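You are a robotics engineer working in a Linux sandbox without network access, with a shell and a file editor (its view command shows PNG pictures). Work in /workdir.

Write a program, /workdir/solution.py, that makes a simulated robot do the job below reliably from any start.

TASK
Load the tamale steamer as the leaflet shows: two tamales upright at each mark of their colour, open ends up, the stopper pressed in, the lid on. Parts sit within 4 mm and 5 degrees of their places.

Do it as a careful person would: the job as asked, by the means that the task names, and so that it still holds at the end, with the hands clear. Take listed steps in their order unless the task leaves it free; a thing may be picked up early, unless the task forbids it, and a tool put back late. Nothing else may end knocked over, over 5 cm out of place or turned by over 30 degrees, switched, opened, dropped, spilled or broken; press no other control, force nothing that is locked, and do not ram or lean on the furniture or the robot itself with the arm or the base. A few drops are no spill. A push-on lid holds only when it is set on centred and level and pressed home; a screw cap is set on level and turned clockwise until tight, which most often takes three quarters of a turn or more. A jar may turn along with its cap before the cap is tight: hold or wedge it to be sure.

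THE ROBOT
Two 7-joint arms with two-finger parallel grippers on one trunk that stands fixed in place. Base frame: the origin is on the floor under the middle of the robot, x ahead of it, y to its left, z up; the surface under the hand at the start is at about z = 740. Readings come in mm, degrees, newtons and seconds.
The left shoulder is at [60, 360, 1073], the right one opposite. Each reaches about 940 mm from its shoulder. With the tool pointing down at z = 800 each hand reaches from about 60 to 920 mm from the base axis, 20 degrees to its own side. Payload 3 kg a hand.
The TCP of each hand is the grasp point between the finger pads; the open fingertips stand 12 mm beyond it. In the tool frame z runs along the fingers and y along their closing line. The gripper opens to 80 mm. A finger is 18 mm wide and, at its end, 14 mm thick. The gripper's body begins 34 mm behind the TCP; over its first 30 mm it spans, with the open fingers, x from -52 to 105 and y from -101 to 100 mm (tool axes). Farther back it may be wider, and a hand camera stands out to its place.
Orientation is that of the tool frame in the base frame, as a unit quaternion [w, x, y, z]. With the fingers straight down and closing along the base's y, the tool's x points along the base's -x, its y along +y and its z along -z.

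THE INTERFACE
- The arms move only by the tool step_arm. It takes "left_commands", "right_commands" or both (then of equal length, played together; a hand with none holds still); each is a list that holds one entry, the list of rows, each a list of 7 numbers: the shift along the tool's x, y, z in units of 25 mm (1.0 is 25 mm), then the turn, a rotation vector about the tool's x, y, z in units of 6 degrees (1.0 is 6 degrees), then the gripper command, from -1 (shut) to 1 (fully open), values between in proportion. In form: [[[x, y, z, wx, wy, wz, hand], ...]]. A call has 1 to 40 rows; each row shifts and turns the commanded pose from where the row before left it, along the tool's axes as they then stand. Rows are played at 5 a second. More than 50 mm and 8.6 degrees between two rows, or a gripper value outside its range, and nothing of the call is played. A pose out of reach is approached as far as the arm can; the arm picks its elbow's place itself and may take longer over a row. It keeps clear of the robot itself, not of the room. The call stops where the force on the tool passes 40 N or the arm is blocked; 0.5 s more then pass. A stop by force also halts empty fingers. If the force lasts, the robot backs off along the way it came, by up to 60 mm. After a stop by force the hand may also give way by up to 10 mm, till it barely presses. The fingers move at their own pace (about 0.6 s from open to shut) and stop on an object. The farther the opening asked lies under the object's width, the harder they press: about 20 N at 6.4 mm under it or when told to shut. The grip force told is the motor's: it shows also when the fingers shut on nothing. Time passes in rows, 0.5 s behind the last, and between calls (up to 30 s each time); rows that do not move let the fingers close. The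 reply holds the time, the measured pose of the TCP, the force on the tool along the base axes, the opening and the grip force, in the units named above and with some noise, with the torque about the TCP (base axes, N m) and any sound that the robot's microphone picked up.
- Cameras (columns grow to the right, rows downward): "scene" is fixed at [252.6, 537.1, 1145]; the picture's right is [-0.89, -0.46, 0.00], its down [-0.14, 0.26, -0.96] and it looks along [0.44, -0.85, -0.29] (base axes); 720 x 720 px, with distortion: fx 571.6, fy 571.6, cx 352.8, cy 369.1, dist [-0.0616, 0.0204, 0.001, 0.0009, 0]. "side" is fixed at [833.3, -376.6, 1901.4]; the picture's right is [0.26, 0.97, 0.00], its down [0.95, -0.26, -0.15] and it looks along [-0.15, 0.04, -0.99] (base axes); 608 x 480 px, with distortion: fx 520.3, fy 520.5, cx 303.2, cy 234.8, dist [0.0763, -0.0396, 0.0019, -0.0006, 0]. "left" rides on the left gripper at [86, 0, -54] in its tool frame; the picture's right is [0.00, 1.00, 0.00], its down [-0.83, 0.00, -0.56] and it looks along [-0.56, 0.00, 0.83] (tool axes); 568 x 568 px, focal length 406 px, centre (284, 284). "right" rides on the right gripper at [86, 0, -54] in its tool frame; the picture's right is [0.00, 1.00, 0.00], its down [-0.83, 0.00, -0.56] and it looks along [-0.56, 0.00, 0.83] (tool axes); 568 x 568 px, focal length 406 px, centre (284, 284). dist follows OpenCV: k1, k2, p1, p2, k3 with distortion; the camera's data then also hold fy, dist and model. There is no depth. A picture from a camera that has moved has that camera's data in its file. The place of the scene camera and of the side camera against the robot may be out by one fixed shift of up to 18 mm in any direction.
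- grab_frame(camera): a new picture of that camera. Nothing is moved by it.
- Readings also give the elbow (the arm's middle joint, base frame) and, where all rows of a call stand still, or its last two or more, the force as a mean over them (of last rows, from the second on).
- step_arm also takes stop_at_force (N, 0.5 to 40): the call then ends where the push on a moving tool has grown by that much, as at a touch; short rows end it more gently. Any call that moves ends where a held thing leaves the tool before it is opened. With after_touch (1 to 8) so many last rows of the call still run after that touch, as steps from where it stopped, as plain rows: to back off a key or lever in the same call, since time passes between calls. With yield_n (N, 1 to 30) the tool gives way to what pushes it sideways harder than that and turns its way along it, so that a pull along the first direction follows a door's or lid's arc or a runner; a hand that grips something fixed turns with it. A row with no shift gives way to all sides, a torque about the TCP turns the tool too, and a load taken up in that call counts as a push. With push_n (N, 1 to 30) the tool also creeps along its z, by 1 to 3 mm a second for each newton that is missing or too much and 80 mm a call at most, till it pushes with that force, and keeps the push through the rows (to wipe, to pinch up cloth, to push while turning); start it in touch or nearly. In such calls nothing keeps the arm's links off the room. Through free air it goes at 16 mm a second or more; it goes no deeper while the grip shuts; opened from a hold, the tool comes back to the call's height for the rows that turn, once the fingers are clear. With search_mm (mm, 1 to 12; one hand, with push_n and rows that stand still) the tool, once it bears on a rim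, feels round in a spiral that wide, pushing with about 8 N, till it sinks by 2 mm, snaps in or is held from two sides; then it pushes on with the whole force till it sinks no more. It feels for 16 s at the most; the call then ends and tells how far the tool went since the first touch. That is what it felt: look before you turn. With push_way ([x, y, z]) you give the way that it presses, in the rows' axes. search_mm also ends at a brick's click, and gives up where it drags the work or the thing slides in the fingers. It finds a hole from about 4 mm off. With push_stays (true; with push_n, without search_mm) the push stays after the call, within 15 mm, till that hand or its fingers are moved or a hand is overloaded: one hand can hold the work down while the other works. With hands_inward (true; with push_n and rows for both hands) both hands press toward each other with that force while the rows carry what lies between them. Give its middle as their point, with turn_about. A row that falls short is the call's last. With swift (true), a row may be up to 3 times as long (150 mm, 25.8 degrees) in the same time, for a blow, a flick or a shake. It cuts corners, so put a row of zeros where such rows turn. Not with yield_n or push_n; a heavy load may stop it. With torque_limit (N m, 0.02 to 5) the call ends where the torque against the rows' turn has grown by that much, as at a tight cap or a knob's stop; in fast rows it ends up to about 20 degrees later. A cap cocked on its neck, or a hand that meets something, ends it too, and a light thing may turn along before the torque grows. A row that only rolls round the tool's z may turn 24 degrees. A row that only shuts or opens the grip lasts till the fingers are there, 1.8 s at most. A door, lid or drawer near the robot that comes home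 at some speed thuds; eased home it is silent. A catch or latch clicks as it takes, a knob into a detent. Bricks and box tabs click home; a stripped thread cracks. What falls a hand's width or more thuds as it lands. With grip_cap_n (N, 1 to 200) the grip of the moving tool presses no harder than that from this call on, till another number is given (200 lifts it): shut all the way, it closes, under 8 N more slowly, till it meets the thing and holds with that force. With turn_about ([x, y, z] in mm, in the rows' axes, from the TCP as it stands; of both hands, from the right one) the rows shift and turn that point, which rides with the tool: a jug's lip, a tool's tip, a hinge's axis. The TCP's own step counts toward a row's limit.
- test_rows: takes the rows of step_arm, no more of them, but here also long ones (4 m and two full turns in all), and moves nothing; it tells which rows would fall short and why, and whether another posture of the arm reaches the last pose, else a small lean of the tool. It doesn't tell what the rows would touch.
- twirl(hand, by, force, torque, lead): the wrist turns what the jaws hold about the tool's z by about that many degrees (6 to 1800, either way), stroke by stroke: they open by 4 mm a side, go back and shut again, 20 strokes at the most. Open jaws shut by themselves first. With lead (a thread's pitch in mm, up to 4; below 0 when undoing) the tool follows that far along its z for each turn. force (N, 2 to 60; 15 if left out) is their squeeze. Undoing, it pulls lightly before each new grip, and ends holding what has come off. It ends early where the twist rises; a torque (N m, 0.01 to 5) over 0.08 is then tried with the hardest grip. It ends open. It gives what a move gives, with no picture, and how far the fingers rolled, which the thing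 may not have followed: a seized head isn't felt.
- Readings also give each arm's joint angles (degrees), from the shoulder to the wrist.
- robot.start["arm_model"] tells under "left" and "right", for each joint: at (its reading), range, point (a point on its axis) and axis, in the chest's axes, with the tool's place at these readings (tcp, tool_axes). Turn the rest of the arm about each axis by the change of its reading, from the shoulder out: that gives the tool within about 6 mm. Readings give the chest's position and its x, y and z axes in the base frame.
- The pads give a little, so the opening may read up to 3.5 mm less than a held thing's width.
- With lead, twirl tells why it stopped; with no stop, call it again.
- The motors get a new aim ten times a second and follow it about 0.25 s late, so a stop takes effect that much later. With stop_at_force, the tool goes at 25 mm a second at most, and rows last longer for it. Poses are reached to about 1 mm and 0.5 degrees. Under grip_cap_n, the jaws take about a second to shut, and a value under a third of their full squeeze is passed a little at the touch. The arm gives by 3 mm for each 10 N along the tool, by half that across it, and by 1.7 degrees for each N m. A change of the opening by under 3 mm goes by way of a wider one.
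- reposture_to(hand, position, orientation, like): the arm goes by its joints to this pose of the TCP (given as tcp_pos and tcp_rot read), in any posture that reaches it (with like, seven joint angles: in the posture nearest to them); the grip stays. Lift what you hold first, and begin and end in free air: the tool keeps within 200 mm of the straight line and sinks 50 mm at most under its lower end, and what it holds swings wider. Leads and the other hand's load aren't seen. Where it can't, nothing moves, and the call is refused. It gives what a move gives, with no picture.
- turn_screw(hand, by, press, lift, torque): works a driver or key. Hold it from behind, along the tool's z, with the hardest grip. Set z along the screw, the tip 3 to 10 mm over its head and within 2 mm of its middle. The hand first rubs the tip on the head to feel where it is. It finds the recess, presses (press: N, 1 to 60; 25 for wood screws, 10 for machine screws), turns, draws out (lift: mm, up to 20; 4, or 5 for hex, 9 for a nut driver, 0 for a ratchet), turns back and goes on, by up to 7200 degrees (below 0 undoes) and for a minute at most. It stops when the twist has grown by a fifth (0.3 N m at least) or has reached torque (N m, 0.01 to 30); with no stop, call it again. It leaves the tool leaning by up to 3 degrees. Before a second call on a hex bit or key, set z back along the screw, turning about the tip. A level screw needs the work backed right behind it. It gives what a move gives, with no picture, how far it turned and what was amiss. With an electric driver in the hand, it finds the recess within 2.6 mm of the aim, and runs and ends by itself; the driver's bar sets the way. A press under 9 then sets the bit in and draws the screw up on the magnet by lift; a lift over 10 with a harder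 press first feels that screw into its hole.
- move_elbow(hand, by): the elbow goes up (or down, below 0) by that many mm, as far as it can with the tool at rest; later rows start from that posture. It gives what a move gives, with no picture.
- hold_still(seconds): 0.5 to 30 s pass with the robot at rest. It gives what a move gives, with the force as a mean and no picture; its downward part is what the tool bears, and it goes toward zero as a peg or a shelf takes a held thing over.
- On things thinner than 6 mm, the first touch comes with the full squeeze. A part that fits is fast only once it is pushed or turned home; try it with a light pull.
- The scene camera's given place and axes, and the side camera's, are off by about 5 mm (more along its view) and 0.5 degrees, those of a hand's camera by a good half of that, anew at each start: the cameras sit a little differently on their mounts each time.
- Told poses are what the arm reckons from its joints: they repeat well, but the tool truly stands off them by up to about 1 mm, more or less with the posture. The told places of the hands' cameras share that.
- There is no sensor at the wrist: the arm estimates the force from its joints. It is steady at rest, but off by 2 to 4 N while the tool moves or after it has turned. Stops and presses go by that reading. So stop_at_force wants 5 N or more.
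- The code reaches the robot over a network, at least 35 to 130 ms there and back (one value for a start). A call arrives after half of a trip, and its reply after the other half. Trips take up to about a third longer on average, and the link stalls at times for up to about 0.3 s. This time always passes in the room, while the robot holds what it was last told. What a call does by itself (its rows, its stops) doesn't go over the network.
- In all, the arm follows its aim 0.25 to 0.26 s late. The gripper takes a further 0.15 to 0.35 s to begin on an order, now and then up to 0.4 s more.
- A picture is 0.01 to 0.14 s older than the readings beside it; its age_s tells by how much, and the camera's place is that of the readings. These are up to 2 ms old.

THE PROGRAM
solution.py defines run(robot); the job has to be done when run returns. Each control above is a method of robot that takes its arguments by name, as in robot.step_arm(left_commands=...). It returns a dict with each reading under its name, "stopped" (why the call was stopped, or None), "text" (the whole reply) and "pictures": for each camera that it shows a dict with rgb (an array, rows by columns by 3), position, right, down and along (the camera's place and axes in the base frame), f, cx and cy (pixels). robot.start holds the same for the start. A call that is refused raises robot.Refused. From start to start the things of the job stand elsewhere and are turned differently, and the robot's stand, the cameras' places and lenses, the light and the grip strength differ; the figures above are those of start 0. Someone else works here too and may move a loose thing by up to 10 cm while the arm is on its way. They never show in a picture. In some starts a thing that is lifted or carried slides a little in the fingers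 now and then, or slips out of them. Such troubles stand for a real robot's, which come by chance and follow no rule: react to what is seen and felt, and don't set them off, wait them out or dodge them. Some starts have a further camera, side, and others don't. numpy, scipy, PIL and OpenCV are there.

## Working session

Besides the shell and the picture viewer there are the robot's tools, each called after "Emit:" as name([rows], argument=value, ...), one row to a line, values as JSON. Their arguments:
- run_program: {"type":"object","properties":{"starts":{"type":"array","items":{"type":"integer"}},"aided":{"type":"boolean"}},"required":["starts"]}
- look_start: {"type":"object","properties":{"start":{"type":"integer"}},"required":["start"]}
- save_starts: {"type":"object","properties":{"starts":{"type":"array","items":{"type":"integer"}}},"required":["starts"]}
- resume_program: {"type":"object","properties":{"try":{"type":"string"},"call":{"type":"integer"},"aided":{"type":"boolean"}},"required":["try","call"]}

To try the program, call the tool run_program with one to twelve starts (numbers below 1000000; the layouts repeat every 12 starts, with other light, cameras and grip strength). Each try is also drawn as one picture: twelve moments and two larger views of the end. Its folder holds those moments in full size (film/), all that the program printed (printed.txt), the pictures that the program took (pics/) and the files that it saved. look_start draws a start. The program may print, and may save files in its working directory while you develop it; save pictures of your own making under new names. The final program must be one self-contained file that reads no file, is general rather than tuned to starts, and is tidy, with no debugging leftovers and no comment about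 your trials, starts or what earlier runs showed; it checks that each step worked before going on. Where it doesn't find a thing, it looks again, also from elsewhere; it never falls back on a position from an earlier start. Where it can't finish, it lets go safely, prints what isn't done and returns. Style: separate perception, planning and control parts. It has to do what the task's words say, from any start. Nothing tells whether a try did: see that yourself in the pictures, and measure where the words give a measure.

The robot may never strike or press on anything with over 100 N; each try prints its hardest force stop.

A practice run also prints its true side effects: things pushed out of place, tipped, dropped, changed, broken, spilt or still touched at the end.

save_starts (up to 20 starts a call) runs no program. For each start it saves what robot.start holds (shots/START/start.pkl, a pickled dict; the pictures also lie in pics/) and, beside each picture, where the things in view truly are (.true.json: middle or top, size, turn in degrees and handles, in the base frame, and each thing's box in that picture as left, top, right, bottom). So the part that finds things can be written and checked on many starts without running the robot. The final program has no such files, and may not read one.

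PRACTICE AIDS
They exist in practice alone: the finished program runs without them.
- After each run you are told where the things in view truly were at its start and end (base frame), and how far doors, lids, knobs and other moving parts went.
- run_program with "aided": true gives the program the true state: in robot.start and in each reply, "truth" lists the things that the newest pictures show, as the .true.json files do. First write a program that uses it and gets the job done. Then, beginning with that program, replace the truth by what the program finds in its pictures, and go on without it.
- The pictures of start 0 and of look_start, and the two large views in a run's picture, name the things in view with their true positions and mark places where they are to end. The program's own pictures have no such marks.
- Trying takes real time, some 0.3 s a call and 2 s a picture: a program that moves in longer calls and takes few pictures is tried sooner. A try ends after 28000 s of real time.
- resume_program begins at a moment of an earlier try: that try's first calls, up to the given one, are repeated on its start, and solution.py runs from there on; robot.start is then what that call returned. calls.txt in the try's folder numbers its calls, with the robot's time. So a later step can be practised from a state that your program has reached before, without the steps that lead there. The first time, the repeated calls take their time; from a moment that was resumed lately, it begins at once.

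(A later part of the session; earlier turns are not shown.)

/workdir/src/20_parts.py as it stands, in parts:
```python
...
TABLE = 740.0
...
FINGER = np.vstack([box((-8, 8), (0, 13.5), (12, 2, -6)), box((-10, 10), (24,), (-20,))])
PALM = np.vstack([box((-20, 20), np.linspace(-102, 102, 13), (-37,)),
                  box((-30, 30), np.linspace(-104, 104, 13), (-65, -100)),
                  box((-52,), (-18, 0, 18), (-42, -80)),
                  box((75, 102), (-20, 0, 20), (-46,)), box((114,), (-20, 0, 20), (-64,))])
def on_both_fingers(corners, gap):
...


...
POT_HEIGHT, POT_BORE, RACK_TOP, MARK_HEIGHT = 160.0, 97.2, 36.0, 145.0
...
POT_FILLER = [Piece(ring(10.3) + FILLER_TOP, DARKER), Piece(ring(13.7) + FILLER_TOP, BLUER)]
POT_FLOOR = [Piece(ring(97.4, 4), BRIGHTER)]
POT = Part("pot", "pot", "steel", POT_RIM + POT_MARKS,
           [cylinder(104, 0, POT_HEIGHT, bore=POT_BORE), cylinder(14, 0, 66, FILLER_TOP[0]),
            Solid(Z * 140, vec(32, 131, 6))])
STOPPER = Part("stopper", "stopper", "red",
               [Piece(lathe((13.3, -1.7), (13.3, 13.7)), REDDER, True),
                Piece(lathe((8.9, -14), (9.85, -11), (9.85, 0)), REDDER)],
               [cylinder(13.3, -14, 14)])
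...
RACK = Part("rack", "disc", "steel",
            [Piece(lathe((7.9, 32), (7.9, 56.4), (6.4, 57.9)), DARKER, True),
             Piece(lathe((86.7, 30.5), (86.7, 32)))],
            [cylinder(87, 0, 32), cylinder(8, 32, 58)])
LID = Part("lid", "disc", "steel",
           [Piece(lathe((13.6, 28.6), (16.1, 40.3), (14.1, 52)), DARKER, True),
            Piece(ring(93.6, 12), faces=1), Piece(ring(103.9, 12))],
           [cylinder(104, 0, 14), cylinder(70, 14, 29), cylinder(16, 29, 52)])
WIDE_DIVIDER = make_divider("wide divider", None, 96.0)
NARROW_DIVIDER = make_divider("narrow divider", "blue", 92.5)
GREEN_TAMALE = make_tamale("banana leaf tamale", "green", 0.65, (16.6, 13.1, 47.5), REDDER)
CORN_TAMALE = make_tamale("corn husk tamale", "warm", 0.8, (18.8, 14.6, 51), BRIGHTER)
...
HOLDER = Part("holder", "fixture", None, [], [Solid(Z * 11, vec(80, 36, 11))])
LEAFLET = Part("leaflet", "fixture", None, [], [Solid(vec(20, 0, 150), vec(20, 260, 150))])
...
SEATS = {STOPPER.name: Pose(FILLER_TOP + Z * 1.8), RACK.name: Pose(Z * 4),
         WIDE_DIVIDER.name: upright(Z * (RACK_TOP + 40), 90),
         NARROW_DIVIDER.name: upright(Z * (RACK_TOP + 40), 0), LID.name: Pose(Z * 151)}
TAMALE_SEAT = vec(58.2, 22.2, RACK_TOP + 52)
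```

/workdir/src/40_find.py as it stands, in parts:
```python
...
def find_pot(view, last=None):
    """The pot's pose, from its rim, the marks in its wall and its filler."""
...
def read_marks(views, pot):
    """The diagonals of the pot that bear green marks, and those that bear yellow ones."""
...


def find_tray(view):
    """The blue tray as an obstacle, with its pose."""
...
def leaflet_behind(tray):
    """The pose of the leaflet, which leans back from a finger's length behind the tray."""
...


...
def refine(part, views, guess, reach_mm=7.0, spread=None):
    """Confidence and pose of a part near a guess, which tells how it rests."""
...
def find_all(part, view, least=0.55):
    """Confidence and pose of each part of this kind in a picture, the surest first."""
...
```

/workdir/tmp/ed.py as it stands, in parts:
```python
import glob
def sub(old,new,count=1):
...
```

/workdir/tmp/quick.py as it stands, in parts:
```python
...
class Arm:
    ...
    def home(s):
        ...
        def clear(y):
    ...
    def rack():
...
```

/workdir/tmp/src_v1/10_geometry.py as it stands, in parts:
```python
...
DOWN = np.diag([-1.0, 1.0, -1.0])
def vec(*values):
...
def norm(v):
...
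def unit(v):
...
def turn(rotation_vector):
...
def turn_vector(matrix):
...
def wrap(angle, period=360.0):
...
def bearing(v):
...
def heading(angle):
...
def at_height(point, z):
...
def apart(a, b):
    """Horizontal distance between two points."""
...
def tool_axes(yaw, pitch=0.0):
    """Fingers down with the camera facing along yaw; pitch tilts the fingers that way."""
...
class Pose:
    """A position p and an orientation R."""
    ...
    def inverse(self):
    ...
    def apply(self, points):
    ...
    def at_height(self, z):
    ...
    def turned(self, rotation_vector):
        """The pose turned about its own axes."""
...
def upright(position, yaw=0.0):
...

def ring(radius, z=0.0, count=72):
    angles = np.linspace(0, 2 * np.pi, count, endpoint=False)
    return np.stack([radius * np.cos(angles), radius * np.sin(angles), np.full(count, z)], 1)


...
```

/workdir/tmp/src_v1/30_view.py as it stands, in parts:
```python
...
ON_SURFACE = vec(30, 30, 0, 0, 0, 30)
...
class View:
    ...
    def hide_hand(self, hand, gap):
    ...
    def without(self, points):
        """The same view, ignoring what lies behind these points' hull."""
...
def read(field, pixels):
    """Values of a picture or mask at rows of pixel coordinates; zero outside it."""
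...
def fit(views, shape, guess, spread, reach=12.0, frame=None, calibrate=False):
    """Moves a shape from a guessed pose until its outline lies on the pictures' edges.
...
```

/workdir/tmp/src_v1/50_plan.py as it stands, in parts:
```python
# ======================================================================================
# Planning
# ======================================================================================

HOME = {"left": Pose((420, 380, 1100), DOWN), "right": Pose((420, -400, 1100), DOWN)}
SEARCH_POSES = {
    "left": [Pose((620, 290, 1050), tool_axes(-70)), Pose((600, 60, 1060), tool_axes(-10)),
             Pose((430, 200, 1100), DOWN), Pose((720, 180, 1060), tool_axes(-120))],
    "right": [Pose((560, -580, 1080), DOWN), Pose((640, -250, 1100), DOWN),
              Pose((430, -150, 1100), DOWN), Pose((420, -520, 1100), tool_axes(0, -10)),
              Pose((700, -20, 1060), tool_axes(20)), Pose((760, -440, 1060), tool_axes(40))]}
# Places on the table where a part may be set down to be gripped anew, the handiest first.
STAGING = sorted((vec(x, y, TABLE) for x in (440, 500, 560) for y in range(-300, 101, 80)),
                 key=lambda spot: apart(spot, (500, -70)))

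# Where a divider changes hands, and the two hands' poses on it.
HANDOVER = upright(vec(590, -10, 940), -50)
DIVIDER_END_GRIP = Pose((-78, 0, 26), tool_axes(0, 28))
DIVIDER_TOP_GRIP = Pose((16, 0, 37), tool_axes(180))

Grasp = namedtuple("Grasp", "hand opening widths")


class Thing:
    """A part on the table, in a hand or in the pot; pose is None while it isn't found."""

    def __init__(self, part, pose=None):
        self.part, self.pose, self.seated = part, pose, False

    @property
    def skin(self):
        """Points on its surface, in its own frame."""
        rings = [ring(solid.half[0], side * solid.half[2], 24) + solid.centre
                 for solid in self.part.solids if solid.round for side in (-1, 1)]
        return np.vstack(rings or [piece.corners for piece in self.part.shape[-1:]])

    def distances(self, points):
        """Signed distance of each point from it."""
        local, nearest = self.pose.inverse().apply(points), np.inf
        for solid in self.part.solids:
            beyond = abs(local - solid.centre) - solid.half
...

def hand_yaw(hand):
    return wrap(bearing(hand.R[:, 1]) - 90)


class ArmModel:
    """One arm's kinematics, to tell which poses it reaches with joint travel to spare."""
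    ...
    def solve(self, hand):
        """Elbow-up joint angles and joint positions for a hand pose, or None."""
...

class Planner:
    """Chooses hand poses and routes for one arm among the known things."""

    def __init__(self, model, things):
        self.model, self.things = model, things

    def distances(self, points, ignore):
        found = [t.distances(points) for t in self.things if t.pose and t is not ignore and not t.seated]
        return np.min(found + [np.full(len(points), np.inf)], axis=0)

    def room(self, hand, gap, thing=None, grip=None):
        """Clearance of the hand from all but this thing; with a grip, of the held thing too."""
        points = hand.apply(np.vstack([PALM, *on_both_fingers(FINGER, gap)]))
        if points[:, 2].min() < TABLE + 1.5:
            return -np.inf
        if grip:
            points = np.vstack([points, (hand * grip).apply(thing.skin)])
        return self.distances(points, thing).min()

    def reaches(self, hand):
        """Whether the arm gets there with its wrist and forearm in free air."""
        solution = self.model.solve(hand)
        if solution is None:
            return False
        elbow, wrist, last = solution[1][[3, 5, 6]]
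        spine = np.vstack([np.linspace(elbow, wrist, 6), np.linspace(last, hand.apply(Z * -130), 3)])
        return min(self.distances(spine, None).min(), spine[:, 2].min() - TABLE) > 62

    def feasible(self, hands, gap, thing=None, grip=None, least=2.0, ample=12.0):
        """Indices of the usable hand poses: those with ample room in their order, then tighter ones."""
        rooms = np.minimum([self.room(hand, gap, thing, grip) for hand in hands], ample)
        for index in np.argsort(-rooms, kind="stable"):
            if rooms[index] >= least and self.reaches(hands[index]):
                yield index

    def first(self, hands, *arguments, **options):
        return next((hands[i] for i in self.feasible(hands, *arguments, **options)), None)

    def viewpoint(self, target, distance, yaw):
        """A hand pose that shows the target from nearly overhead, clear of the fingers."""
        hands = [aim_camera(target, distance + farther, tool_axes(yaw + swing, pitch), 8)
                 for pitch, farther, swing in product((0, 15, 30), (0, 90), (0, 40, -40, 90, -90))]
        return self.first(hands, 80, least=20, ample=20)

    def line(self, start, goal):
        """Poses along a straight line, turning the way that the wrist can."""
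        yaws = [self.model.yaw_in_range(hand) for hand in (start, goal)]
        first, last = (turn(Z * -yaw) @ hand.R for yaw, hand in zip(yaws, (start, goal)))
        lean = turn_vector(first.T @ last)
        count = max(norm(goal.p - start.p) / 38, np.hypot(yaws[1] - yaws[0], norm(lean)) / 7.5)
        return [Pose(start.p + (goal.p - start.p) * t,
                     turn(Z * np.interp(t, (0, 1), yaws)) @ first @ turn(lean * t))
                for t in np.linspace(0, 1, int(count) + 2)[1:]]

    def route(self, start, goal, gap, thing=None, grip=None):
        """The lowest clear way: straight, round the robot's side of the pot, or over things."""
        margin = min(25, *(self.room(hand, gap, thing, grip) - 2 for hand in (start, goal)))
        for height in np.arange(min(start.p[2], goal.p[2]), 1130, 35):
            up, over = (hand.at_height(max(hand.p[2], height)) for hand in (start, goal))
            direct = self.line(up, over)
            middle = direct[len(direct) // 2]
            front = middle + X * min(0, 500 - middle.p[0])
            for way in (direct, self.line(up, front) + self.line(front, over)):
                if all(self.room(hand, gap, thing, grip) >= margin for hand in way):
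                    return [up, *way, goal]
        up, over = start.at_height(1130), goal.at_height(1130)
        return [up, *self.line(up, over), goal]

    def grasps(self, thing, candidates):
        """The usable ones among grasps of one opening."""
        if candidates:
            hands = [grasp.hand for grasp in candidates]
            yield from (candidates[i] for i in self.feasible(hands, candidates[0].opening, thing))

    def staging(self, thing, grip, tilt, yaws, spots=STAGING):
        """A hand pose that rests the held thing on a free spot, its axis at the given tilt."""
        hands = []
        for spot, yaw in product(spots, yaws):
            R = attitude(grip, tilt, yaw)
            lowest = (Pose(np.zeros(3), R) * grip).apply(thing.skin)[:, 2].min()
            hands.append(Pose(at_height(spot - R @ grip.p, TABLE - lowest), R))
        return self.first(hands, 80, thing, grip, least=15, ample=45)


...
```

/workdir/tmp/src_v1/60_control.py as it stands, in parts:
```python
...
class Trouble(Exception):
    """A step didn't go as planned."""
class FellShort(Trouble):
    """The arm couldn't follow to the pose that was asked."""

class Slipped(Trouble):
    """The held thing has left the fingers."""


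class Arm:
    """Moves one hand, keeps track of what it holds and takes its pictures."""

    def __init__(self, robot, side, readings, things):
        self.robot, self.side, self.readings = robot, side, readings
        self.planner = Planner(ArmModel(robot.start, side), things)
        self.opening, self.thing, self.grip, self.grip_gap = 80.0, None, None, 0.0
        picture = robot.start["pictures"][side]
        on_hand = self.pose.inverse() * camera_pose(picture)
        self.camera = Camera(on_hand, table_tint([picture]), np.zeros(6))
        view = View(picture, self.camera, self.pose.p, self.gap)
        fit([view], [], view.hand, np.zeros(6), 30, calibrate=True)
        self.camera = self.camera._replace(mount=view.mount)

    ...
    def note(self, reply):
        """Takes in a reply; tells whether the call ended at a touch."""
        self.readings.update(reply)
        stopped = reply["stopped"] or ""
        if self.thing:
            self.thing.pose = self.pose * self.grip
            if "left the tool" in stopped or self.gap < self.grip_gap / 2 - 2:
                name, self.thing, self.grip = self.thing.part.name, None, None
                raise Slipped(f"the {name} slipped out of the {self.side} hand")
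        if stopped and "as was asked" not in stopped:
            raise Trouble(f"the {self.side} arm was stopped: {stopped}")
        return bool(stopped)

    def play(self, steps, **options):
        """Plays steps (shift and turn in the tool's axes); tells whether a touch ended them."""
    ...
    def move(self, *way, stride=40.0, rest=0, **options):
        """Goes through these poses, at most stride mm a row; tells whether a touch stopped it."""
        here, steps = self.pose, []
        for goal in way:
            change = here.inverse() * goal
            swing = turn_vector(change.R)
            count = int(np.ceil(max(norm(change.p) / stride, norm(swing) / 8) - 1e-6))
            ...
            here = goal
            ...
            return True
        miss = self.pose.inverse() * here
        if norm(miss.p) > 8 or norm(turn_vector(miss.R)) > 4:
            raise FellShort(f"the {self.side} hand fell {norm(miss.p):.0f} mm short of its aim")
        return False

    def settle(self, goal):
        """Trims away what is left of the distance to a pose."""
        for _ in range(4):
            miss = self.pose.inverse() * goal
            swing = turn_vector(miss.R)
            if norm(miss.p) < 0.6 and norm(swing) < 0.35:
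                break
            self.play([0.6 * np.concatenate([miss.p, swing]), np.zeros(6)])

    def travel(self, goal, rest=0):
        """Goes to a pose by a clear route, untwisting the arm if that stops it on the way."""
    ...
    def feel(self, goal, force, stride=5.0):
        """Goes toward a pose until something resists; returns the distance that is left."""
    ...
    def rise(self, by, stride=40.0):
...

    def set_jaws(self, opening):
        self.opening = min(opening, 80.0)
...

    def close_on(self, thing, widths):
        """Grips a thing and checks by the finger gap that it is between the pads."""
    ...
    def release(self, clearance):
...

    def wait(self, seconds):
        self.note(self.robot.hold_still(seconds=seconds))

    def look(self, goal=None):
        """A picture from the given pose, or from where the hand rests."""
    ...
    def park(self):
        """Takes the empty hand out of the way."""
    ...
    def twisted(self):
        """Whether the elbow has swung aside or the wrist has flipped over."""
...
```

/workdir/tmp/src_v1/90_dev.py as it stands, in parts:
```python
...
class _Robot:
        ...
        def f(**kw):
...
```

```bash
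cd /workdir && python3 - <<'EOF'
s=open('src/50_plan.py').read()
arm=s[s.index('def hand_yaw(hand):'):s.index('class Planner:')]
line=s[s.index('    def line(self, start, goal):'):s.index('    def grasps(self, thing, candidates):')]
new='''# ======================================================================================
# Planning
# ======================================================================================

OTHER = {"left": "right", "right": "left"}
HOME = {"left": Pose((420, 380, 1100), DOWN), "right": Pose((420, -400, 1100), DOWN)}
SEARCH_POSES = {
    "left": [Pose((620, 290, 1050), tool_axes(-70)), Pose((600, 60, 1060), tool_axes(-10)),
             Pose((430, 200, 1100), DOWN), Pose((720, 180, 1060), tool_axes(-120))],
    "right": [Pose((560, -580, 1080), DOWN), Pose((640, -250, 1100), DOWN),
              Pose((430, -150, 1100), DOWN), Pose((420, -520, 1100), tool_axes(0, -10)),
              Pose((700, -20, 1060), tool_axes(20)), Pose((760, -440, 1060), tool_axes(40))]}
# Places on the table where a part may be set down to be gripped anew, the handiest first.
STAGING = sorted((vec(x, y, TABLE) for x in (440, 500, 560) for y in range(-300, 101, 80)),
                 key=lambda spot: apart(spot, (500, -70)))

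# Where a divider changes hands and where the right hand takes it: one that the left hand holds
# by its end, and one that it has picked up flat.
DIVIDER_END_GRIP = Pose((-78, 0, 26), tool_axes(0, 28))
END_HANDOVER = upright(vec(590, -10, 940), -50), Pose((16, 0, 37), tool_axes(180))
FLAT_HANDOVER = upright(vec(580, -20, 930), -10).turned(X * 50), Pose((-74, 0, 37), tool_axes(0))
PLATE_WIDTHS = (0.5, 3)

# widths: the finger gaps that show a hold; probe: how much lower the tips feel for the table.
Grasp = namedtuple("Grasp", "hand opening widths probe", defaults=(0,))
# One way onward for a part: a hand, its possible grasps, and the tilt at which to set the part
# down again, or READY if it can then be loaded.
Move = namedtuple("Move", "side grasps tilt")
READY, AS_HELD = "ready", "as held"


class Thing:
    """A part on the table, in a hand or in the pot; pose is None while it isn't found."""

    def __init__(self, part):
        self.part, self.pose = part, None
        self.seat, self.seated, self.troubles = part and SEATS.get(part.name), False, 0

    @property
    def skin(self):
        """Points on its surface, in its own frame."""
        rings = [ring(solid.half[0], side * solid.half[2], 24) + solid.centre
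                 for solid in self.part.solids if solid.round for side in (-1, 1)]
        return np.vstack(rings or [piece.corners for piece in self.part.shape[-1:]])

    def distances(self, points, hollow=False):
        """Signed distance of each point from it."""
        local, nearest = self.pose.inverse().apply(points), np.inf
        for solid in self.part.solids:
            beyond = abs(local - solid.centre) - solid.half
            if solid.round:
                radius = np.hypot(*(local - solid.centre)[:, :2].T)
                within = solid.bore - radius if hollow and solid.bore else -np.inf
                beyond = np.stack([np.maximum(radius - solid.half[0], within), beyond[:, 2]], 1)
            nearest = np.minimum(nearest, np.linalg.norm(np.maximum(beyond, 0), axis=1)
                                 + np.minimum(beyond.max(1), 0))
        return nearest


class Scene:
    """The steamer's parts in the leaflet's order, and what else stands on the table."""

    def __init__(self):
        self.parts = list(map(Thing, [STOPPER, RACK, WIDE_DIVIDER, NARROW_DIVIDER,
                                      *[GREEN_TAMALE] * 4, *[CORN_TAMALE] * 4, LID]))
        self.stopper, self.rack, self.wide, self.narrow, *self.tamales, self.lid = self.parts
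        self.pot, self.holder, self.leaflet, self.tray = map(Thing, (POT, HOLDER, LEAFLET, None))
        self.things = [self.pot, self.holder, self.leaflet, self.tray, *self.parts]

    def twins(self, thing):
        return [other for other in self.parts if other.part is thing.part and other is not thing]

    def seat_of(self, thing):
        return self.pot.pose * thing.seat

    def over_pot(self, pose, margin=0.0):
        return bool(self.pot.pose and pose and apart(pose.p, self.pot.pose.p) < POT_BORE + margin)

    def distances(self, points, ignore=None, hollow=False):
        """Distance of each point from the nearest thing; unless hollow, the pot counts as full."""
        found = [thing.distances(points, hollow) for thing in self.things
                 if thing.pose and thing is not ignore and (hollow or not thing.seated)]
        return np.min(found + [np.full(len(points), np.inf)], axis=0)

    def next_part(self):
        """What the leaflet asks for next; of equal parts, one that is begun or else the handiest."""
        waiting = [thing for thing in self.parts if not thing.seated]
        return min((thing for thing in waiting if thing.part is waiting[0].part), default=None,
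                   key=lambda thing: (thing.troubles // 4, thing.seat is None,
                                      apart(thing.pose.p, STAGING[0]) if thing.pose else np.inf))


'''+arm+'''class Planner:
    """Chooses hand poses and routes for one arm among the known things."""

    def __init__(self, model, scene, other_home):
        self.model, self.scene, self.other_home = model, scene, other_home
        self.failed = []

    def room(self, hand, gap, thing=None, grip=None):
        """Clearance of the hand from all but this thing; with a grip, of the held thing too."""
        points = hand_points(hand, gap)
        if points[:, 2].min() < TABLE + 1.5:
            return -np.inf
        if grip:
            points = np.vstack([points, (hand * grip).apply(thing.skin)])
        return self.scene.distances(points, thing).min()

    def room_from_above(self, hand, gap, thing):
        """Clearance of the hand from all but this thing while it comes straight down to a pose."""
        points = np.vstack([hand_points(hand + Z * height, gap) for height in (0, 15, 30, 45, 75)])
        if points[:, 2].min() < TABLE + 1.5:
            return -np.inf
        return self.scene.distances(points, thing, hollow=True).min()

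    def reaches(self, hand):
        """Whether the arm gets there with its wrist and forearm in free air."""
        solution = self.model.solve(hand)
        if solution is None:
            return False
        elbow, wrist, last = solution[1][[3, 5, 6]]
        spine = np.vstack([np.linspace(elbow, wrist, 6), np.linspace(last, hand.apply(Z * -130), 3)])
        return (min(self.scene.distances(spine).min(), spine[:, 2].min() - TABLE) > 62
                and min(apart(point, self.other_home) for point in spine) > 215)

    def usable(self, hands, rooms, least, ample):
        """Indices of the usable hand poses: those with ample room in their order, then tighter ones."""
        rooms = np.minimum(rooms, ample)
        return (index for index in np.argsort(-rooms, kind="stable")
                if rooms[index] >= least and self.reaches(hands[index]))

    def viewpoint(self, target, distance, yaws):
        """A hand pose that shows the target from nearly overhead, clear of the fingers."""
        hands = (aim_camera(target, distance + farther, tool_axes(yaw, pitch), 8)
                 for pitch, farther, yaw in product((0, 15, 30), (0, 90), yaws))
        return next((hand for hand in hands if self.room(hand, 80) > 20 and self.reaches(hand)), None)

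    def grasp(self, thing, candidates):
        """The best of these grasps, leaving out those that have failed before."""
        fresh = [grasp for grasp in candidates
                 if sum(alike(grasp.hand, failed, 4, 8) for failed in self.failed) < 2]
        rooms = [self.room_from_above(grasp.hand, grasp.opening, thing) for grasp in fresh]
        least = -2.5 if self.scene.over_pot(thing.pose) else 2
        return next((fresh[i] for i in self.usable([g.hand for g in fresh], rooms, least, 12)), None)

    def resting_places(self, thing, grip, tilt, yaws):
        """Hand poses that rest the held thing on free spots, its axis at the given tilt."""
        hands = []
        for spot, yaw in product(STAGING, yaws):
            R = tool_axes(yaw) if tilt is AS_HELD else attitude(grip, tilt, yaw)
            lowest = (Pose(np.zeros(3), R) * grip).apply(thing.skin)[:, 2].min()
            hands.append(Pose(at_height(spot - R @ grip.p, TABLE + max(-lowest, 14)), R))
        rooms = [self.room(hand, 80, thing, grip) for hand in hands]
        return (hands[i] for i in self.usable(hands, rooms, 15, 45))

    def drag(self, thing):
        """Where shut fingertips can press on a thing, and the way to draw it into the open."""
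        skin = thing.pose.apply(thing.skin)
        least = min(10, self.scene.distances(skin, thing).min() - 1)
        for yaw in around(bearing(STAGING[0] - thing.pose.p), 10)[:21]:
            way = heading(yaw)
            if all(self.scene.distances(skin + way * step, thing).min() >= least for step in (15, 40, 90)):
                grasp = self.grasp(thing, [
                    Grasp(Pose(spot + Z * 14, tool_axes(yaw + 180 + swing, pitch)), 0, None, 20)
                    for spot, pitch, swing in product(pressing_spots(thing, way), (30, 38, 15, 48),
                                                      (0, -15, 15, -35, 35))])
                if grasp:
                    return grasp, way
        return None

'''+line.rstrip()+'''


def hand_points(hand, gap):
    return hand.apply(np.vstack([PALM, *on_both_fingers(FINGER, gap)]))


def aim_camera(target, distance, R, above=0.0):
    """Hand pose with the target at this distance, that many degrees above the picture's middle."""
    sight = turn(Y * (above - 34.3)) @ Z
    return Pose(target - R @ (vec(86, 0, -54) + sight * distance), R)


def attitude(grip, tilt, yaw):
    """Hand orientation at this yaw that brings a held thing's axis to the given tilt."""
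    axis = DOWN @ grip.R[:, 2]
    forward = np.degrees(np.arctan2(axis[0], axis[2]))
    return tool_axes(yaw, min((wrap(forward - side * tilt) for side in (1, -1)), key=abs))


def around(yaw, step=20):
    """All headings, those nearest to yaw first."""
    return [yaw + offset for offset in sorted(range(-180, 180, step), key=abs)]


def resting_yaws(side, grip, tilt):
    """Hand yaws at which to set a thing down so that the next grasp comes easily."""
    if side == "left":
        return (-60, -40, -80, -110, -20)
    if tilt == 90:
        backward = 180 * ((DOWN @ grip.R[:, 2])[0] < 0)
        return [along + backward for along in (60, 40, 80, 20, 100, 0)]
    return (115, 135, 95, 155, 60, 20)


def nearest_rest(pose):
    """The tilt of a part that stands, lies or stands on its head, whichever it is nearest to."""
    return 0 if pose.tilt < 35 else 90 if pose.tilt < 145 else 180


def grasps_at(point, yaws, pitches, opening, widths, probe=0):
    return [Grasp(Pose(point, tool_axes(yaw, pitch)), opening, widths, probe)
            for pitch, yaw in product(pitches, yaws)]


def square_to(pose, grasps):
    """Grasps that were laid out for an upright part, leaning as this part does."""
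    lean = turn(unit(np.cross(Z, pose.R[:, 2])) * pose.tilt)
    return [grasp._replace(hand=Pose(grasp.hand.p, lean @ grasp.hand.R)) for grasp in grasps]


def tamale_moves(thing):
    """A tamale is laid in the open, stood up by a leaning hand, then taken by its open end."""
    pose, narrow, either = thing.pose, (27, 34), (27, 46)
    along = bearing(pose.R[:, 2])
    if nearest_rest(pose) == 0:
        yaws = (pose.yaw, pose.yaw + 180)
        for opening in (52, 35):
            yield Move("right", square_to(pose, grasps_at(pose.apply(Z * 50), yaws, (0,), opening, narrow)), READY)
        yield Move("right", square_to(pose, grasps_at(pose.apply(Z * 42), around(pose.yaw, 30), (0,), 62, either)), 0)
    elif nearest_rest(pose) == 180:
        yield Move("right", grasps_at(pose.apply(Z * -10), around(pose.yaw, 90), (50,), 62, either), 90)
        yield Move("right", grasps_at(pose.apply(Z * -42), around(pose.yaw, 30), (0,), 62, either), 180)
    else:
        if abs(pose.tilt - 90) < 4 and min(apart(pose.p, spot) for spot in STAGING) < 50:
            yield Move("right", grasps_at(pose.apply(Z * 10) + Z * 2, (along,), (-40,), 60, either), 0)
        for opening in (54, 47):
            yield Move("right", [grasp for shift in (0, 14, -14, 28, -28) for grasp in grasps_at(
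                pose.apply(Z * shift) + Z * 7, (along, along + 180), (0, 18, -18), opening, either)], 90)


def stopper_moves(thing):
    """The hand must lean to bring the stopper between filler and pot."""
    pose, cap, plug = thing.pose, (23, 29), (17, 29)
    if nearest_rest(pose) == 0:
        yield Move("right", grasps_at(pose.p + Z * 11, around(40), (35,), 46, cap), READY)
        yield Move("right", grasps_at(pose.p + Z * 11, around(40), (0, 18), 42, cap), 0)
    elif nearest_rest(pose) == 180:
        yield Move("right", grasps_at(pose.p + Z * 12, around(60), (36,), 46, plug), 96)
        yield Move("right", grasps_at(pose.p + Z * 11, around(40), (0, 18), 42, plug), 180)
    else:
        point, along = pose.apply(Z * 8) + Z * 3, bearing(pose.R[:, 2])
        yield Move("right", grasps_at(point, (along,), (-46,), 46, cap), READY)
        yield Move("right", grasps_at(point, (along, along + 180), (0, 18, -18), 42, cap), 90)


def disc_moves(thing):
    """The right hand takes the rack or the lid by its knob; the left brings it within reach."""
    pose = thing.pose
    height, opening, widths = (57, 46, (12, 18)) if thing.part is RACK else (46, 56, (27, 35))
    for side, yaw, pitches, tilt in (("right", 45, (0,), READY), ("left", -25, (15, 30), 0)):
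        grasps = grasps_at(pose.apply(Z * height), around(yaw), pitches, opening, widths)
        yield Move(side, square_to(pose, grasps), tilt)


def divider_moves(thing):
    """A standing divider is taken by its end, a flat one between its notch and its top edge."""
    pose = thing.pose
    if pose.tilt < 60:
        ends = sorted((pose, pose.turned(Z * 180)), key=lambda end: -end.R[0, 0])
        yield Move("left", [Grasp(end * DIVIDER_END_GRIP, 24, PLATE_WIDTHS) for end in ends], READY)
    elif abs(pose.R[2, 1]) > 0.99:
        point, along = pose.apply(Z * 14.5) + Z * 14, bearing(pose.R[:, 2])
        grasps = grasps_at(point, (along - 90, along + 90), (0,), 62, (47, 53), probe=6)
        yield from (Move("left", grasps, READY), Move("right", grasps, AS_HELD))


MOVES = {"stopper": stopper_moves, "disc": disc_moves, "divider": divider_moves, "tamale": tamale_moves}


def pressing_spots(thing, way):
    """Places on top of a thing by which it can be drawn this way."""
    centre = thing.pose.p
    if thing.part.kind == "disc":
        return [centre + way * radius + Z * (32 if thing.part is RACK else 20) for radius in (72, 84)]
    return [at_height(centre, thing.pose.apply(thing.skin)[:, 2].max())]


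def seating_pose(seat, grip, yaw):
    """Hand pose at about this yaw that holds a gripped part upright with its origin at the seat."""
    return upright(seat, yaw - hand_yaw(grip.inverse())) * grip.inverse()


def tamale_seats(diagonals):
    """The two places at each of these marks, in the pot's frame."""
    return [upright(np.zeros(3), diagonal) * Pose(TAMALE_SEAT * vec(1, side, 1))
            for diagonal in diagonals for side in (1, -1)]


def with_finger_room(seat):
    """A tamale's place, shifted slightly away from its neighbour's."""
    return seat * Pose(Y * 1.3 * np.sign(seat.p @ seat.R[:, 1]))


'''
open('src/50_plan.py','w').write(new)
EOF
cat > tmp/e2.py <<'EOF'
from ed import *
sub('''def ring(radius, z=0.0, count=72):''','''def alike(a, b, distance, angle):
    """Whether two poses lie within this distance and angle of each other."""
    return norm(a.p - b.p) < distance and norm(turn_vector(a.R.T @ b.R)) < angle


def ring(radius, z=0.0, count=72):''')
sub('''    def __init__(self, robot, side, readings, things):
        self.robot, self.side, self.readings = robot, side, readings
        self.planner = Planner(ArmModel(robot.start, side), things)''','''    def __init__(self, robot, side, readings, scene):
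        self.robot, self.side, self.readings = robot, side, readings
        self.planner = Planner(ArmModel(robot.start, side), scene, HOME[OTHER[side]].p)''')
sub('''        miss = self.pose.inverse() * here
        if norm(miss.p) > 8 or norm(turn_vector(miss.R)) > 4:
            raise FellShort(f"the {self.side} hand fell {norm(miss.p):.0f} mm short of its aim")''','''        if not alike(self.pose, here, 8, 4):
            raise FellShort(f"the {self.side} hand fell short of its aim")''')
sub('''            miss = self.pose.inverse() * goal
            swing = turn_vector(miss.R)
            if norm(miss.p) < 0.6 and norm(swing) < 0.35:
                break
            self.play([0.6 * np.concatenate([miss.p, swing]), np.zeros(6)])''','''            if alike(self.pose, goal, 0.6, 0.35):
                break
            miss = self.pose.inverse() * goal
            self.play([0.6 * np.concatenate([miss.p, turn_vector(miss.R)]), np.zeros(6)])''')
sub('''class Slipped(Trouble):
    """The held thing has left the fingers."""


''','')
sub('''self.gap < self.grip_gap / 2 - 2:''','''self.gap < 0.4 * self.grip_gap:''')
sub('raise Slipped(','raise Trouble(')
sub('''    def wait(self, seconds):
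        self.note(self.robot.hold_still(seconds=seconds))

''','')
sub('''    def set_jaws(self, opening):''','''    def withdraw(self, back, up):
        behind = self.pose * Pose(Z * -back)
        self.move(behind, behind + Z * up, stride=25)

    def set_jaws(self, opening):''')
EOF
cd tmp && python3 e2.py
cat > /workdir/src/70_job.py <<'EOF'
# ======================================================================================
# Looking
# ======================================================================================

SURE = {"stopper": 0.75, "disc": 0.7, "tamale": 0.66, "divider": 0.66}
VIEW_DISTANCE = {"stopper": 200, "disc": 310, "tamale": 220, "divider": 270}
# How a held part may shift and turn between the pads, in the hand's axes.
SLIDE, SLIDE_ALONG = vec(5, 1, 5, 1, 6, 1), vec(0, 0, 5, 0, 0, 0)

# How a seated part is looked for, how much of its outline must show, and how high it may seem.
Check = namedtuple("Check", "spread reach support height")
CHECKS = {"stopper": Check(vec(3, 3, 5, 0, 0, 0), 14, 0.5, 4), "disc": Check(vec(5, 5, 8, 5, 5, 0), 10, 0.55, 11),
          "divider": Check(vec(3, 3, 3, 0, 0, 3), 6, 0.55, 4), "tamale": Check(vec(5, 5, 0, 0, 0, 6), 9, 0.6, 4)}


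class Lookout:
    """Points the hand cameras at the things and keeps their poses up to date."""

    def __init__(self, scene, arms):
        self.scene, self.arms, self.pot = scene, arms, scene.pot
        self.marks = {}

    def look(self, side, hand):
        self.arms[OTHER[side]].park()
        return self.arms[side].look(hand)

    def survey(self):
        scene = self.scene
        self.find_dividers()
        views = [self.look("right", hand) for hand in SEARCH_POSES["right"][:3]]
        self.pot.pose = find_pot(views[1]) or self.search(self.pot)
        scene.tray.part, scene.tray.pose = find_tray(views[0]) or (None, None)
        scene.leaflet.pose = scene.tray.pose and leaflet_behind(scene.tray)
        for thing in scene.tamales:
            thing.pose = self.pick_out(thing, views[0])
        for thing in (scene.stopper, scene.rack, scene.lid):
            thing.pose = self.pick_out(thing, views[2]) or self.pick_out(thing, views[1])
        self.calibrate()

    def find_dividers(self):
        wide, narrow = self.scene.wide, self.scene.narrow
        self.arms["left"].park()
        for hand in SEARCH_POSES["left"]:
            view = self.look("left", hand)
            for thing in (narrow, wide):
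                thing.pose = thing.pose or self.pick_out(thing, view)
            if narrow.pose and wide.pose:
                middle = at_height((narrow.pose.p + wide.pose.p) / 2, TABLE)
                self.scene.holder.pose = upright(middle, narrow.pose.yaw)
                return

    def calibrate(self):
        """Views of the empty pot from several sides fix its place and the right camera's mount."""
        above = at_height(self.pot.pose.p, 1025)
        views = [self.look("right", Pose(above - heading(yaw) * back, tool_axes(yaw)))
                 for yaw, back in ((160, 20), (80, 20), (0, 50))]
        found = fit(views, POT.shape + POT_FILLER + POT_FLOOR, self.pot.pose,
                    vec(30, 30, 2, 0, 0, 30), 12, calibrate=True)
        if found.support < 0.6:
            raise Trouble("the pot's outline doesn't match the pictures")
        right = self.arms["right"]
        self.pot.pose, right.camera = found.pose, right.camera._replace(mount=views[0].mount)
        self.marks = dict(zip((GREEN_TAMALE.name, CORN_TAMALE.name), read_marks(views, found.pose)))

    def pick_out(self, thing, view):
        """The thing's pose in a picture, leaving aside others of its kind that are known."""
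        if thing is self.pot:
            return find_pot(view, thing.pose)
        if thing.part.name not in view.finds:
            view.finds[thing.part.name] = find_all(thing.part, view, SURE[thing.part.kind])
        twins = [twin.pose.p for twin in self.scene.twins(thing) if twin.pose]
        poses = [pose for _, pose in view.finds[thing.part.name]
                 if all(apart(pose.p, twin) > 25 for twin in twins) and not self.behind_pot(pose, view)]
        if thing.pose and twins:
            poses.sort(key=lambda pose: apart(pose.p, thing.pose.p))
        return poses[0] if poses else None

    def behind_pot(self, pose, view):
        return self.pot.pose and self.pot.distances(np.linspace(pose.p, view.eye.p, 40)).min() < -15

    def search(self, thing):
        """Looks over the table for a thing, beginning where it was last seen."""
        for side in sorted(self.arms, reverse=thing.part.kind != "divider"):
            hands = SEARCH_POSES[side]
            for hand in sorted(hands, key=lambda h: apart(h.p, thing.pose.p)) if thing.pose else hands:
                found = self.pick_out(thing, self.look(side, hand))
                if found:
                    return found
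        raise Trouble(f"the {thing.part.name} is nowhere to be seen")

    def close_view(self, thing, yaws):
        """A picture of the place where a thing is thought to be, by a hand that gets there."""
        target = at_height(thing.pose.p, np.clip(thing.pose.p[2], TABLE + 15, TABLE + 52))
        for side in sorted(self.arms, reverse=thing.part.kind != "divider"):
            hand = self.arms[side].planner.viewpoint(target, VIEW_DISTANCE[thing.part.kind], yaws)
            if hand:
                return self.look(side, hand)
        raise Trouble(f"neither hand gets a view of the {thing.part.name}")

    def locate(self, thing):
        """Takes close looks at a thing from two sides, following it if it has moved."""
        part, sure = thing.part, SURE[thing.part.kind]
        for _ in range(4):
            expected = thing.pose = thing.pose or self.search(thing)
            first, second = viewing_yaws(thing)
            view = self.close_view(thing, around(first, 30)[:7])
            score, pose = refine(part, [view], expected)
            pose = pose if score > sure else self.pick_out(thing, view)
            if pose and apart(pose.p, expected.p) < 40:
                yaws = [yaw for yaw in around(second, 30) if abs(wrap(yaw - hand_yaw(view.hand))) > 35]
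                views = [self.close_view(thing, yaws), view]
                score, thing.pose = refine(part, views, pose)
                if score > sure - 0.05:
                    self.follow_neighbours(thing, views[0])
                    return views
            else:
                thing.pose = pose or self.search(thing)
        raise Trouble(f"the {part.name} can't be made out")

    def follow_neighbours(self, thing, view):
        """Updates the parts round a thing that aren't seen where they were."""
        for other in self.scene.parts:
            if other is thing or other.seated or not other.pose or apart(other.pose.p, thing.pose.p) > 130:
                continue
            there = fit([view], other.part.shape, other.pose, ON_SURFACE / 15, 4)
            if there.seen > 0.8 and there.support < 0.5:
                other.pose = self.pick_out(other, view) or other.pose

    def look_into_pot(self):
        """A picture from straight above the pot; follows the pot if it has shifted."""
        for _ in range(3):
            view = self.look("right", aim_camera(self.pot.pose.p, 355, tool_axes(120, -30), 4.3))
            before, seen = self.pot.pose, find_pot(view, self.pot.pose)
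            self.pot.pose = seen or self.search(self.pot)
            if seen and apart(seen.p, before.p) < 15:
                return view
        raise Trouble("the pot can't be made out")

    def confirm_pot(self, view, shape, support):
        """The pot's pose as this picture has it, which must agree with what is known."""
        found = fit([view], shape, self.pot.pose, vec(3, 3, 1, 0, 0, 0), 10)
        if found.support < support or norm(found.pose.p - self.pot.pose.p) > 5:
            raise Trouble("the pot isn't where it was")
        return found.pose

    def view_from_the_side(self):
        """The left camera's picture of what hangs over the pot, registered on the pot's rim."""
        target, right = self.pot.pose.p + Z * (POT_HEIGHT + 45), self.arms["right"]
        view = self.arms["left"].look(aim_camera(target, 340, tool_axes(-68, 44), 3))
        rim = fit([view], POT.shape, self.pot.pose, vec(5, 5, 5, 0, 0, 0), 10)
        if rim.support < 0.3 or norm(rim.pose.p - self.pot.pose.p) > 6:
            raise Trouble("the pot isn't where it was")
        view.eye = view.eye + (self.pot.pose.p - rim.pose.p)
        view.hide_hand(right.pose, right.gap)
        return view

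    def measure_grip(self, arm, views, least=0.45, spread=SLIDE):
        """Finds how the held thing really sits in the fingers."""
        found = max((fit(views, arm.thing.part.shape, arm.pose * arm.grip, spread, reach, arm.pose)
                     for reach in (8, 24)), key=lambda f: f.support)
        if found.support < least:
            raise Trouble(f"the {arm.thing.part.name} can't be made out in the hand")
        arm.thing.pose, arm.grip = found.pose, arm.pose.inverse() * found.pose

    def inspect(self, thing):
        """Looks whether a part is in its place, and the tamales before it still in theirs."""
        scene, seat = self.scene, self.scene.seat_of(thing)
        if thing is scene.stopper:
            view = self.look("right", seat * Pose((-45, 0, 56), tool_axes(0, 35)))
        elif thing is scene.lid:
            view = self.look("right", aim_camera(seat.p, 290, tool_axes(60), 8))
        else:
            view = self.look_into_pot()
            for other in scene.tamales:
                if other.seated:
                    self.judge(other, view)
        self.judge(thing, view)

    def judge(self, thing, view):
        seat, check = self.scene.seat_of(thing), CHECKS[thing.part.kind]
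        found = fit([view], thing.part.top or thing.part.shape, seat, check.spread, check.reach)
        distance = 3.9 if thing.troubles or thing.seated else 3.3
        thing.seated = (found.support > check.support and found.pose.p[2] - seat.p[2] < check.height
                        and alike(found.pose.at_height(seat.p[2]), seat, distance, 4.5))
        if found.support > check.support:
            thing.pose = found.pose
        return found


# ======================================================================================
# The job
# ======================================================================================

ATTEMPTS = 8


class Job:
    """The leaflet's steps, each checked by sight and repeated if it went wrong."""

    def __init__(self, robot):
        self.mishaps, self.scene, readings = (Trouble, robot.Refused), Scene(), dict(robot.start)
        self.arms = {side: Arm(robot, side, readings, self.scene) for side in OTHER}
        self.left, self.right = self.arms["left"], self.arms["right"]
        self.lookout = Lookout(self.scene, self.arms)

    def survey(self):
        for _ in range(3):
            try:
                self.lookout.survey()
                return True
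            except self.mishaps as trouble:
                print(f"Looking round: {trouble}.")
                self.make_safe()
        return False

    def load_all(self):
        while (thing := self.scene.next_part()) and thing.troubles < ATTEMPTS:
            try:
                self.load(thing)
            except self.mishaps as trouble:
                print(f"Loading the {thing.part.name}: {trouble}.")
                thing.troubles += 1
                self.make_safe(keep_divider=True)

    def load(self, thing):
        thing.seat = thing.seat or self.free_seat(thing)
        if thing.troubles and thing not in (self.left.thing, self.right.thing):
            self.lookout.look_into_pot()
            if self.scene.over_pot(thing.pose, 50):
                self.lookout.inspect(thing)
                if thing.seated:
                    return
        if thing not in (self.left.thing, self.right.thing):
            self.take(thing)
        if self.left.thing:
            self.hand_over()
        {"stopper": self.press_in, "tamale": self.stand_in_pot}.get(thing.part.kind, self.lower_into_pot)()
        self.lookout.inspect(thing)
        if not thing.seated:
            raise Trouble("it doesn't sit in its place")

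    def free_seat(self, thing):
        taken = [twin.seat.p for twin in self.scene.twins(thing) if twin.seat]
        return next(seat for seat in tamale_seats(self.lookout.marks[thing.part.name])
                    if all(apart(seat.p, other) > 1 for other in taken))

    def make_safe(self, keep_divider=False):
        """Sets down what the hands hold and takes them clear."""
        for arm, _ in product((self.left, self.right), range(2)):
            with suppress(*self.mishaps):
                in_pot = self.scene.over_pot(arm.pose)
                if arm.thing is None and arm.opening == 0:
                    arm.release(4 if in_pot else 16)
                if arm.pose.p[2] < 1000:
                    arm.rise(1015 - arm.pose.p[2] if in_pot else 50, stride=12)
                if arm.thing and not (keep_divider and arm.thing.part.kind == "divider"):
                    self.set_down(arm, nearest_rest(arm.thing.pose))
                arm.park()

    # ---- Getting a part into the hand --------------------------------------------------

    def take(self, thing):
        """Grips a part, setting it down and gripping anew until it is held ready for loading."""
        for _ in range(7):
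            if self.right.twisted():
                self.right.park()
            self.lookout.locate(thing)
            for move in MOVES[thing.part.kind](thing):
                arm = self.arms[move.side]
                grasp = arm.planner.grasp(thing, move.grasps)
                if grasp:
                    self.pick(arm, thing, grasp)
                    if move.tilt is READY:
                        return
                    self.set_down(arm, move.tilt)
                    break
            else:
                self.drag(thing)
        raise Trouble("it doesn't come to lie so that it can be loaded")

    def reach_down(self, arm, grasp):
        """Brings the fingers down to a grasp, feeling for anything in their way."""
        self.arms[OTHER[arm.side]].park()
        arm.opening = grasp.opening
        arm.travel(grasp.hand + Z * 45)
        if arm.feel(grasp.hand, 8) > 3:
            raise Trouble("the fingers met something on their way down")
        arm.settle(grasp.hand)
        if grasp.probe:
            arm.feel(grasp.hand - Z * grasp.probe, 6, stride=1)

    def pick(self, arm, thing, grasp):
        arm.planner.failed.append(grasp.hand)
        self.reach_down(arm, grasp)
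        arm.close_on(thing, grasp.widths)
        arm.planner.failed.clear()
        arm.rise(50, stride=15)

    def set_down(self, arm, tilt):
        """Rests the held thing on a free spot of the table, its axis at the given tilt if it can."""
        tried = []
        for way in (tilt, 90, AS_HELD):
            for hand in arm.planner.resting_places(arm.thing, arm.grip, way, resting_yaws(arm.side, arm.grip, way)):
                if any(apart(hand.p, spot) < 70 for spot in tried):
                    continue
                arm.travel(hand + Z * 35)
                if arm.feel(hand + Z * 8, 7) < 5 or len(tried) == 2:
                    arm.feel(hand - Z * 8, 5, stride=2)
                    arm.release(12 if arm.thing.part.kind == "divider" else 30)
                    arm.withdraw(45, 45)
                    return
                tried.append(hand.p)
                arm.rise(50)
        raise Trouble("there is no room to set it down")

    def drag(self, thing):
        """Draws a thing that no hand can grip toward the middle of the table, with shut fingertips."""
        for arm in (self.left, self.right):
            plan = arm.planner.drag(thing)
            if plan:
                grasp, way = plan
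                self.reach_down(arm, grasp._replace(hand=grasp.hand + Z * 10))
                beyond = apart(thing.pose.p, arm.planner.model.shoulder) - 825
                stroke = np.concatenate([arm.pose.R.T @ way * 4, np.zeros(3)])
                arm.play([np.zeros(6)] * 5 + [stroke] * int(np.clip(beyond, 60, 110) / 4), push_n=8,
                         push_way=(-arm.pose.R[2]).tolist())
                arm.withdraw(35, 35)
                return
        raise Trouble("it lies where no hand can grip it")

    def hand_over(self):
        """The left hand presents a divider, and the right hand takes it by its top edge."""
        left, right, thing = self.left, self.right, self.left.thing
        left.grip = max((left.grip, left.grip.turned(Z * 180)), key=lambda grip: grip.R[2] @ (X - Y))
        by_its_end = left.gap < PLATE_WIDTHS[1]
        meeting, grip = END_HANDOVER if by_its_end else FLAT_HANDOVER
        left.travel(meeting * left.grip.inverse(), rest=2)
        if by_its_end:
            view = right.look(aim_camera(meeting.apply(X * 25), 280, tool_axes(meeting.yaw + 108, 20)))
            view.hide_hand(left.pose, left.gap)
            self.lookout.measure_grip(left, [view], 0.6)
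        hand, right.opening = thing.pose * grip, 30.0
        right.move(*right.planner.line(right.pose, hand * Pose((60, 0, -35))), hand * Pose(Z * -25))
        if right.feel(hand, 8) > 3:
            raise Trouble("the fingers met its edge")
        right.settle(hand)
        right.close_on(thing, PLATE_WIDTHS)
        left.release(30 if by_its_end else 14)
        left.withdraw(90, 10)

    # ---- Putting the held part in its place --------------------------------------------

    def press_in(self):
        """Sets the stopper into the filler and presses until it snaps home."""
        arm, pot = self.right, self.scene.pot.pose
        thing, outward = arm.thing, -pot.R[:, 0]
        hands = [seating_pose(pot.apply(thing.seat.p), arm.grip, pot.yaw + swing) for swing in (0, 15, -15, 28, -28)]
        hand = next((hand for hand in hands if arm.planner.model.solve(hand)), hands[0])
        arm.travel(hand + outward * 60 + Z * 45)
        arm.move(hand + outward * 8 + Z * 26, rest=2)
        view = arm.look()
        self.lookout.measure_grip(arm, [view], spread=SLIDE * vec(1, 1, 1, 0, 0, 0))
        seat = self.lookout.confirm_pot(view, POT_FILLER, 0.5).apply(thing.seat.p)
        hand = seating_pose(seat, arm.grip, hand_yaw(hand))
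        arm.move(hand + Z * 17, rest=1)
        arm.settle(hand + Z * 17)
        try:
            for force in (18, 24, 30):
                arm.feel(hand - Z * 13, force, stride=1.5)
                if "snap" in arm.readings["text"]:
                    break
                arm.settle(hand.at_height(arm.pose.p[2] + 1))
        finally:
            arm.release(14)
        arm.move(hand + outward * 45 + Z * 45)

    def lower_into_pot(self):
        """Lowers the rack, a divider or the lid as far as the hand can follow, and lets go."""
        arm, thing = self.right, self.right.thing
        seat, rim = self.scene.seat_of(thing), self.scene.pot.pose.p[2] + POT_HEIGHT
        yaw = seat.yaw + 55 * (thing.part.kind == "disc")
        above = Z * (rim + 22 - seat.p[2] - thing.skin[:, 2].min())
        for _ in range(3):
            arm.travel(seating_pose(seat.p, arm.grip, yaw) + above, rest=2)
            self.lookout.measure_grip(arm, [self.lookout.view_from_the_side(), arm.look()], 0.35)
            hand = seating_pose(seat.p, arm.grip, yaw)
            arm.move(hand + above - Z * 14, stride=8, rest=1)
            arm.settle(hand + above - Z * 14)
            if thing.part is LID:
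                short = arm.feel(hand - Z * 10, 20, stride=1.5) - 10
            else:
                short = arm.feel(hand + Z * (rim + 3.5 - hand.apply(PALM)[:, 2].min()), 7, stride=4)
            if short < 3:
                arm.release(14)
                arm.rise(30, stride=8)
                arm.rise(50)
                return
            arm.move(hand + above, stride=10)
        raise Trouble("it catches on the pot")

    def stand_in_pot(self):
        """Lowers a tamale at its mark until it stands on the rack."""
        arm = self.right
        seat = self.scene.pot.pose * with_finger_room(arm.thing.seat)
        yaw = 90 + wrap(seat.yaw - 90, 180)
        for _ in range(2):
            view = arm.look(seating_pose(seat.p, arm.grip, yaw) + Z * 145)
            self.lookout.measure_grip(arm, [view], 0.3, SLIDE_ALONG)
            self.lookout.confirm_pot(view.without(arm.thing.pose.apply(arm.thing.skin)), POT.shape, 0.4)
            hand = seating_pose(seat.p, arm.grip, yaw)
            arm.move(hand + Z * 114, stride=12, rest=1)
            arm.settle(hand + Z * 114)
            if arm.feel(hand + Z * 8, 7) < 2:
                break
            arm.move(hand + Z * 145, stride=10)
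        else:
            raise Trouble("something is in its way")
        arm.settle(hand + Z * 8)
        arm.feel(hand - Z * 5, 5, stride=1.5)
        arm.settle(hand.at_height(arm.pose.p[2] + 0.7))
        arm.release(3.6)
        arm.move(hand + Z * 34, stride=6)
        arm.rise(50)


def run(robot):
    job = Job(robot)
    if job.survey():
        job.load_all()
    job.make_safe()
    undone = [thing.part.name for thing in job.scene.parts if not thing.seated]
    print(f"Not in place: {', '.join(undone)}." if undone else "The steamer is loaded.")
EOF
cat > e3.py <<'EOF'
from ed import *
sub('''def nearest_rest(pose):''','''def viewing_yaws(thing):
    """Hand yaws for two close looks at a thing, the second near that of its grasp."""
    pose = thing.pose
    if thing.part.kind == "divider" and pose.tilt < 60:
        return wrap(pose.yaw, 180) + vec(80, 35) * (1 if thing.part is WIDE_DIVIDER else -1)
    if thing.part.kind != "tamale":
        return -25, 45
    return (bearing(pose.R[:, 2]) if nearest_rest(pose) == 90 else pose.yaw) + vec(-80, 0)


def nearest_rest(pose):''')
EOF
python3 e3.py
```

```text
(no output)
```

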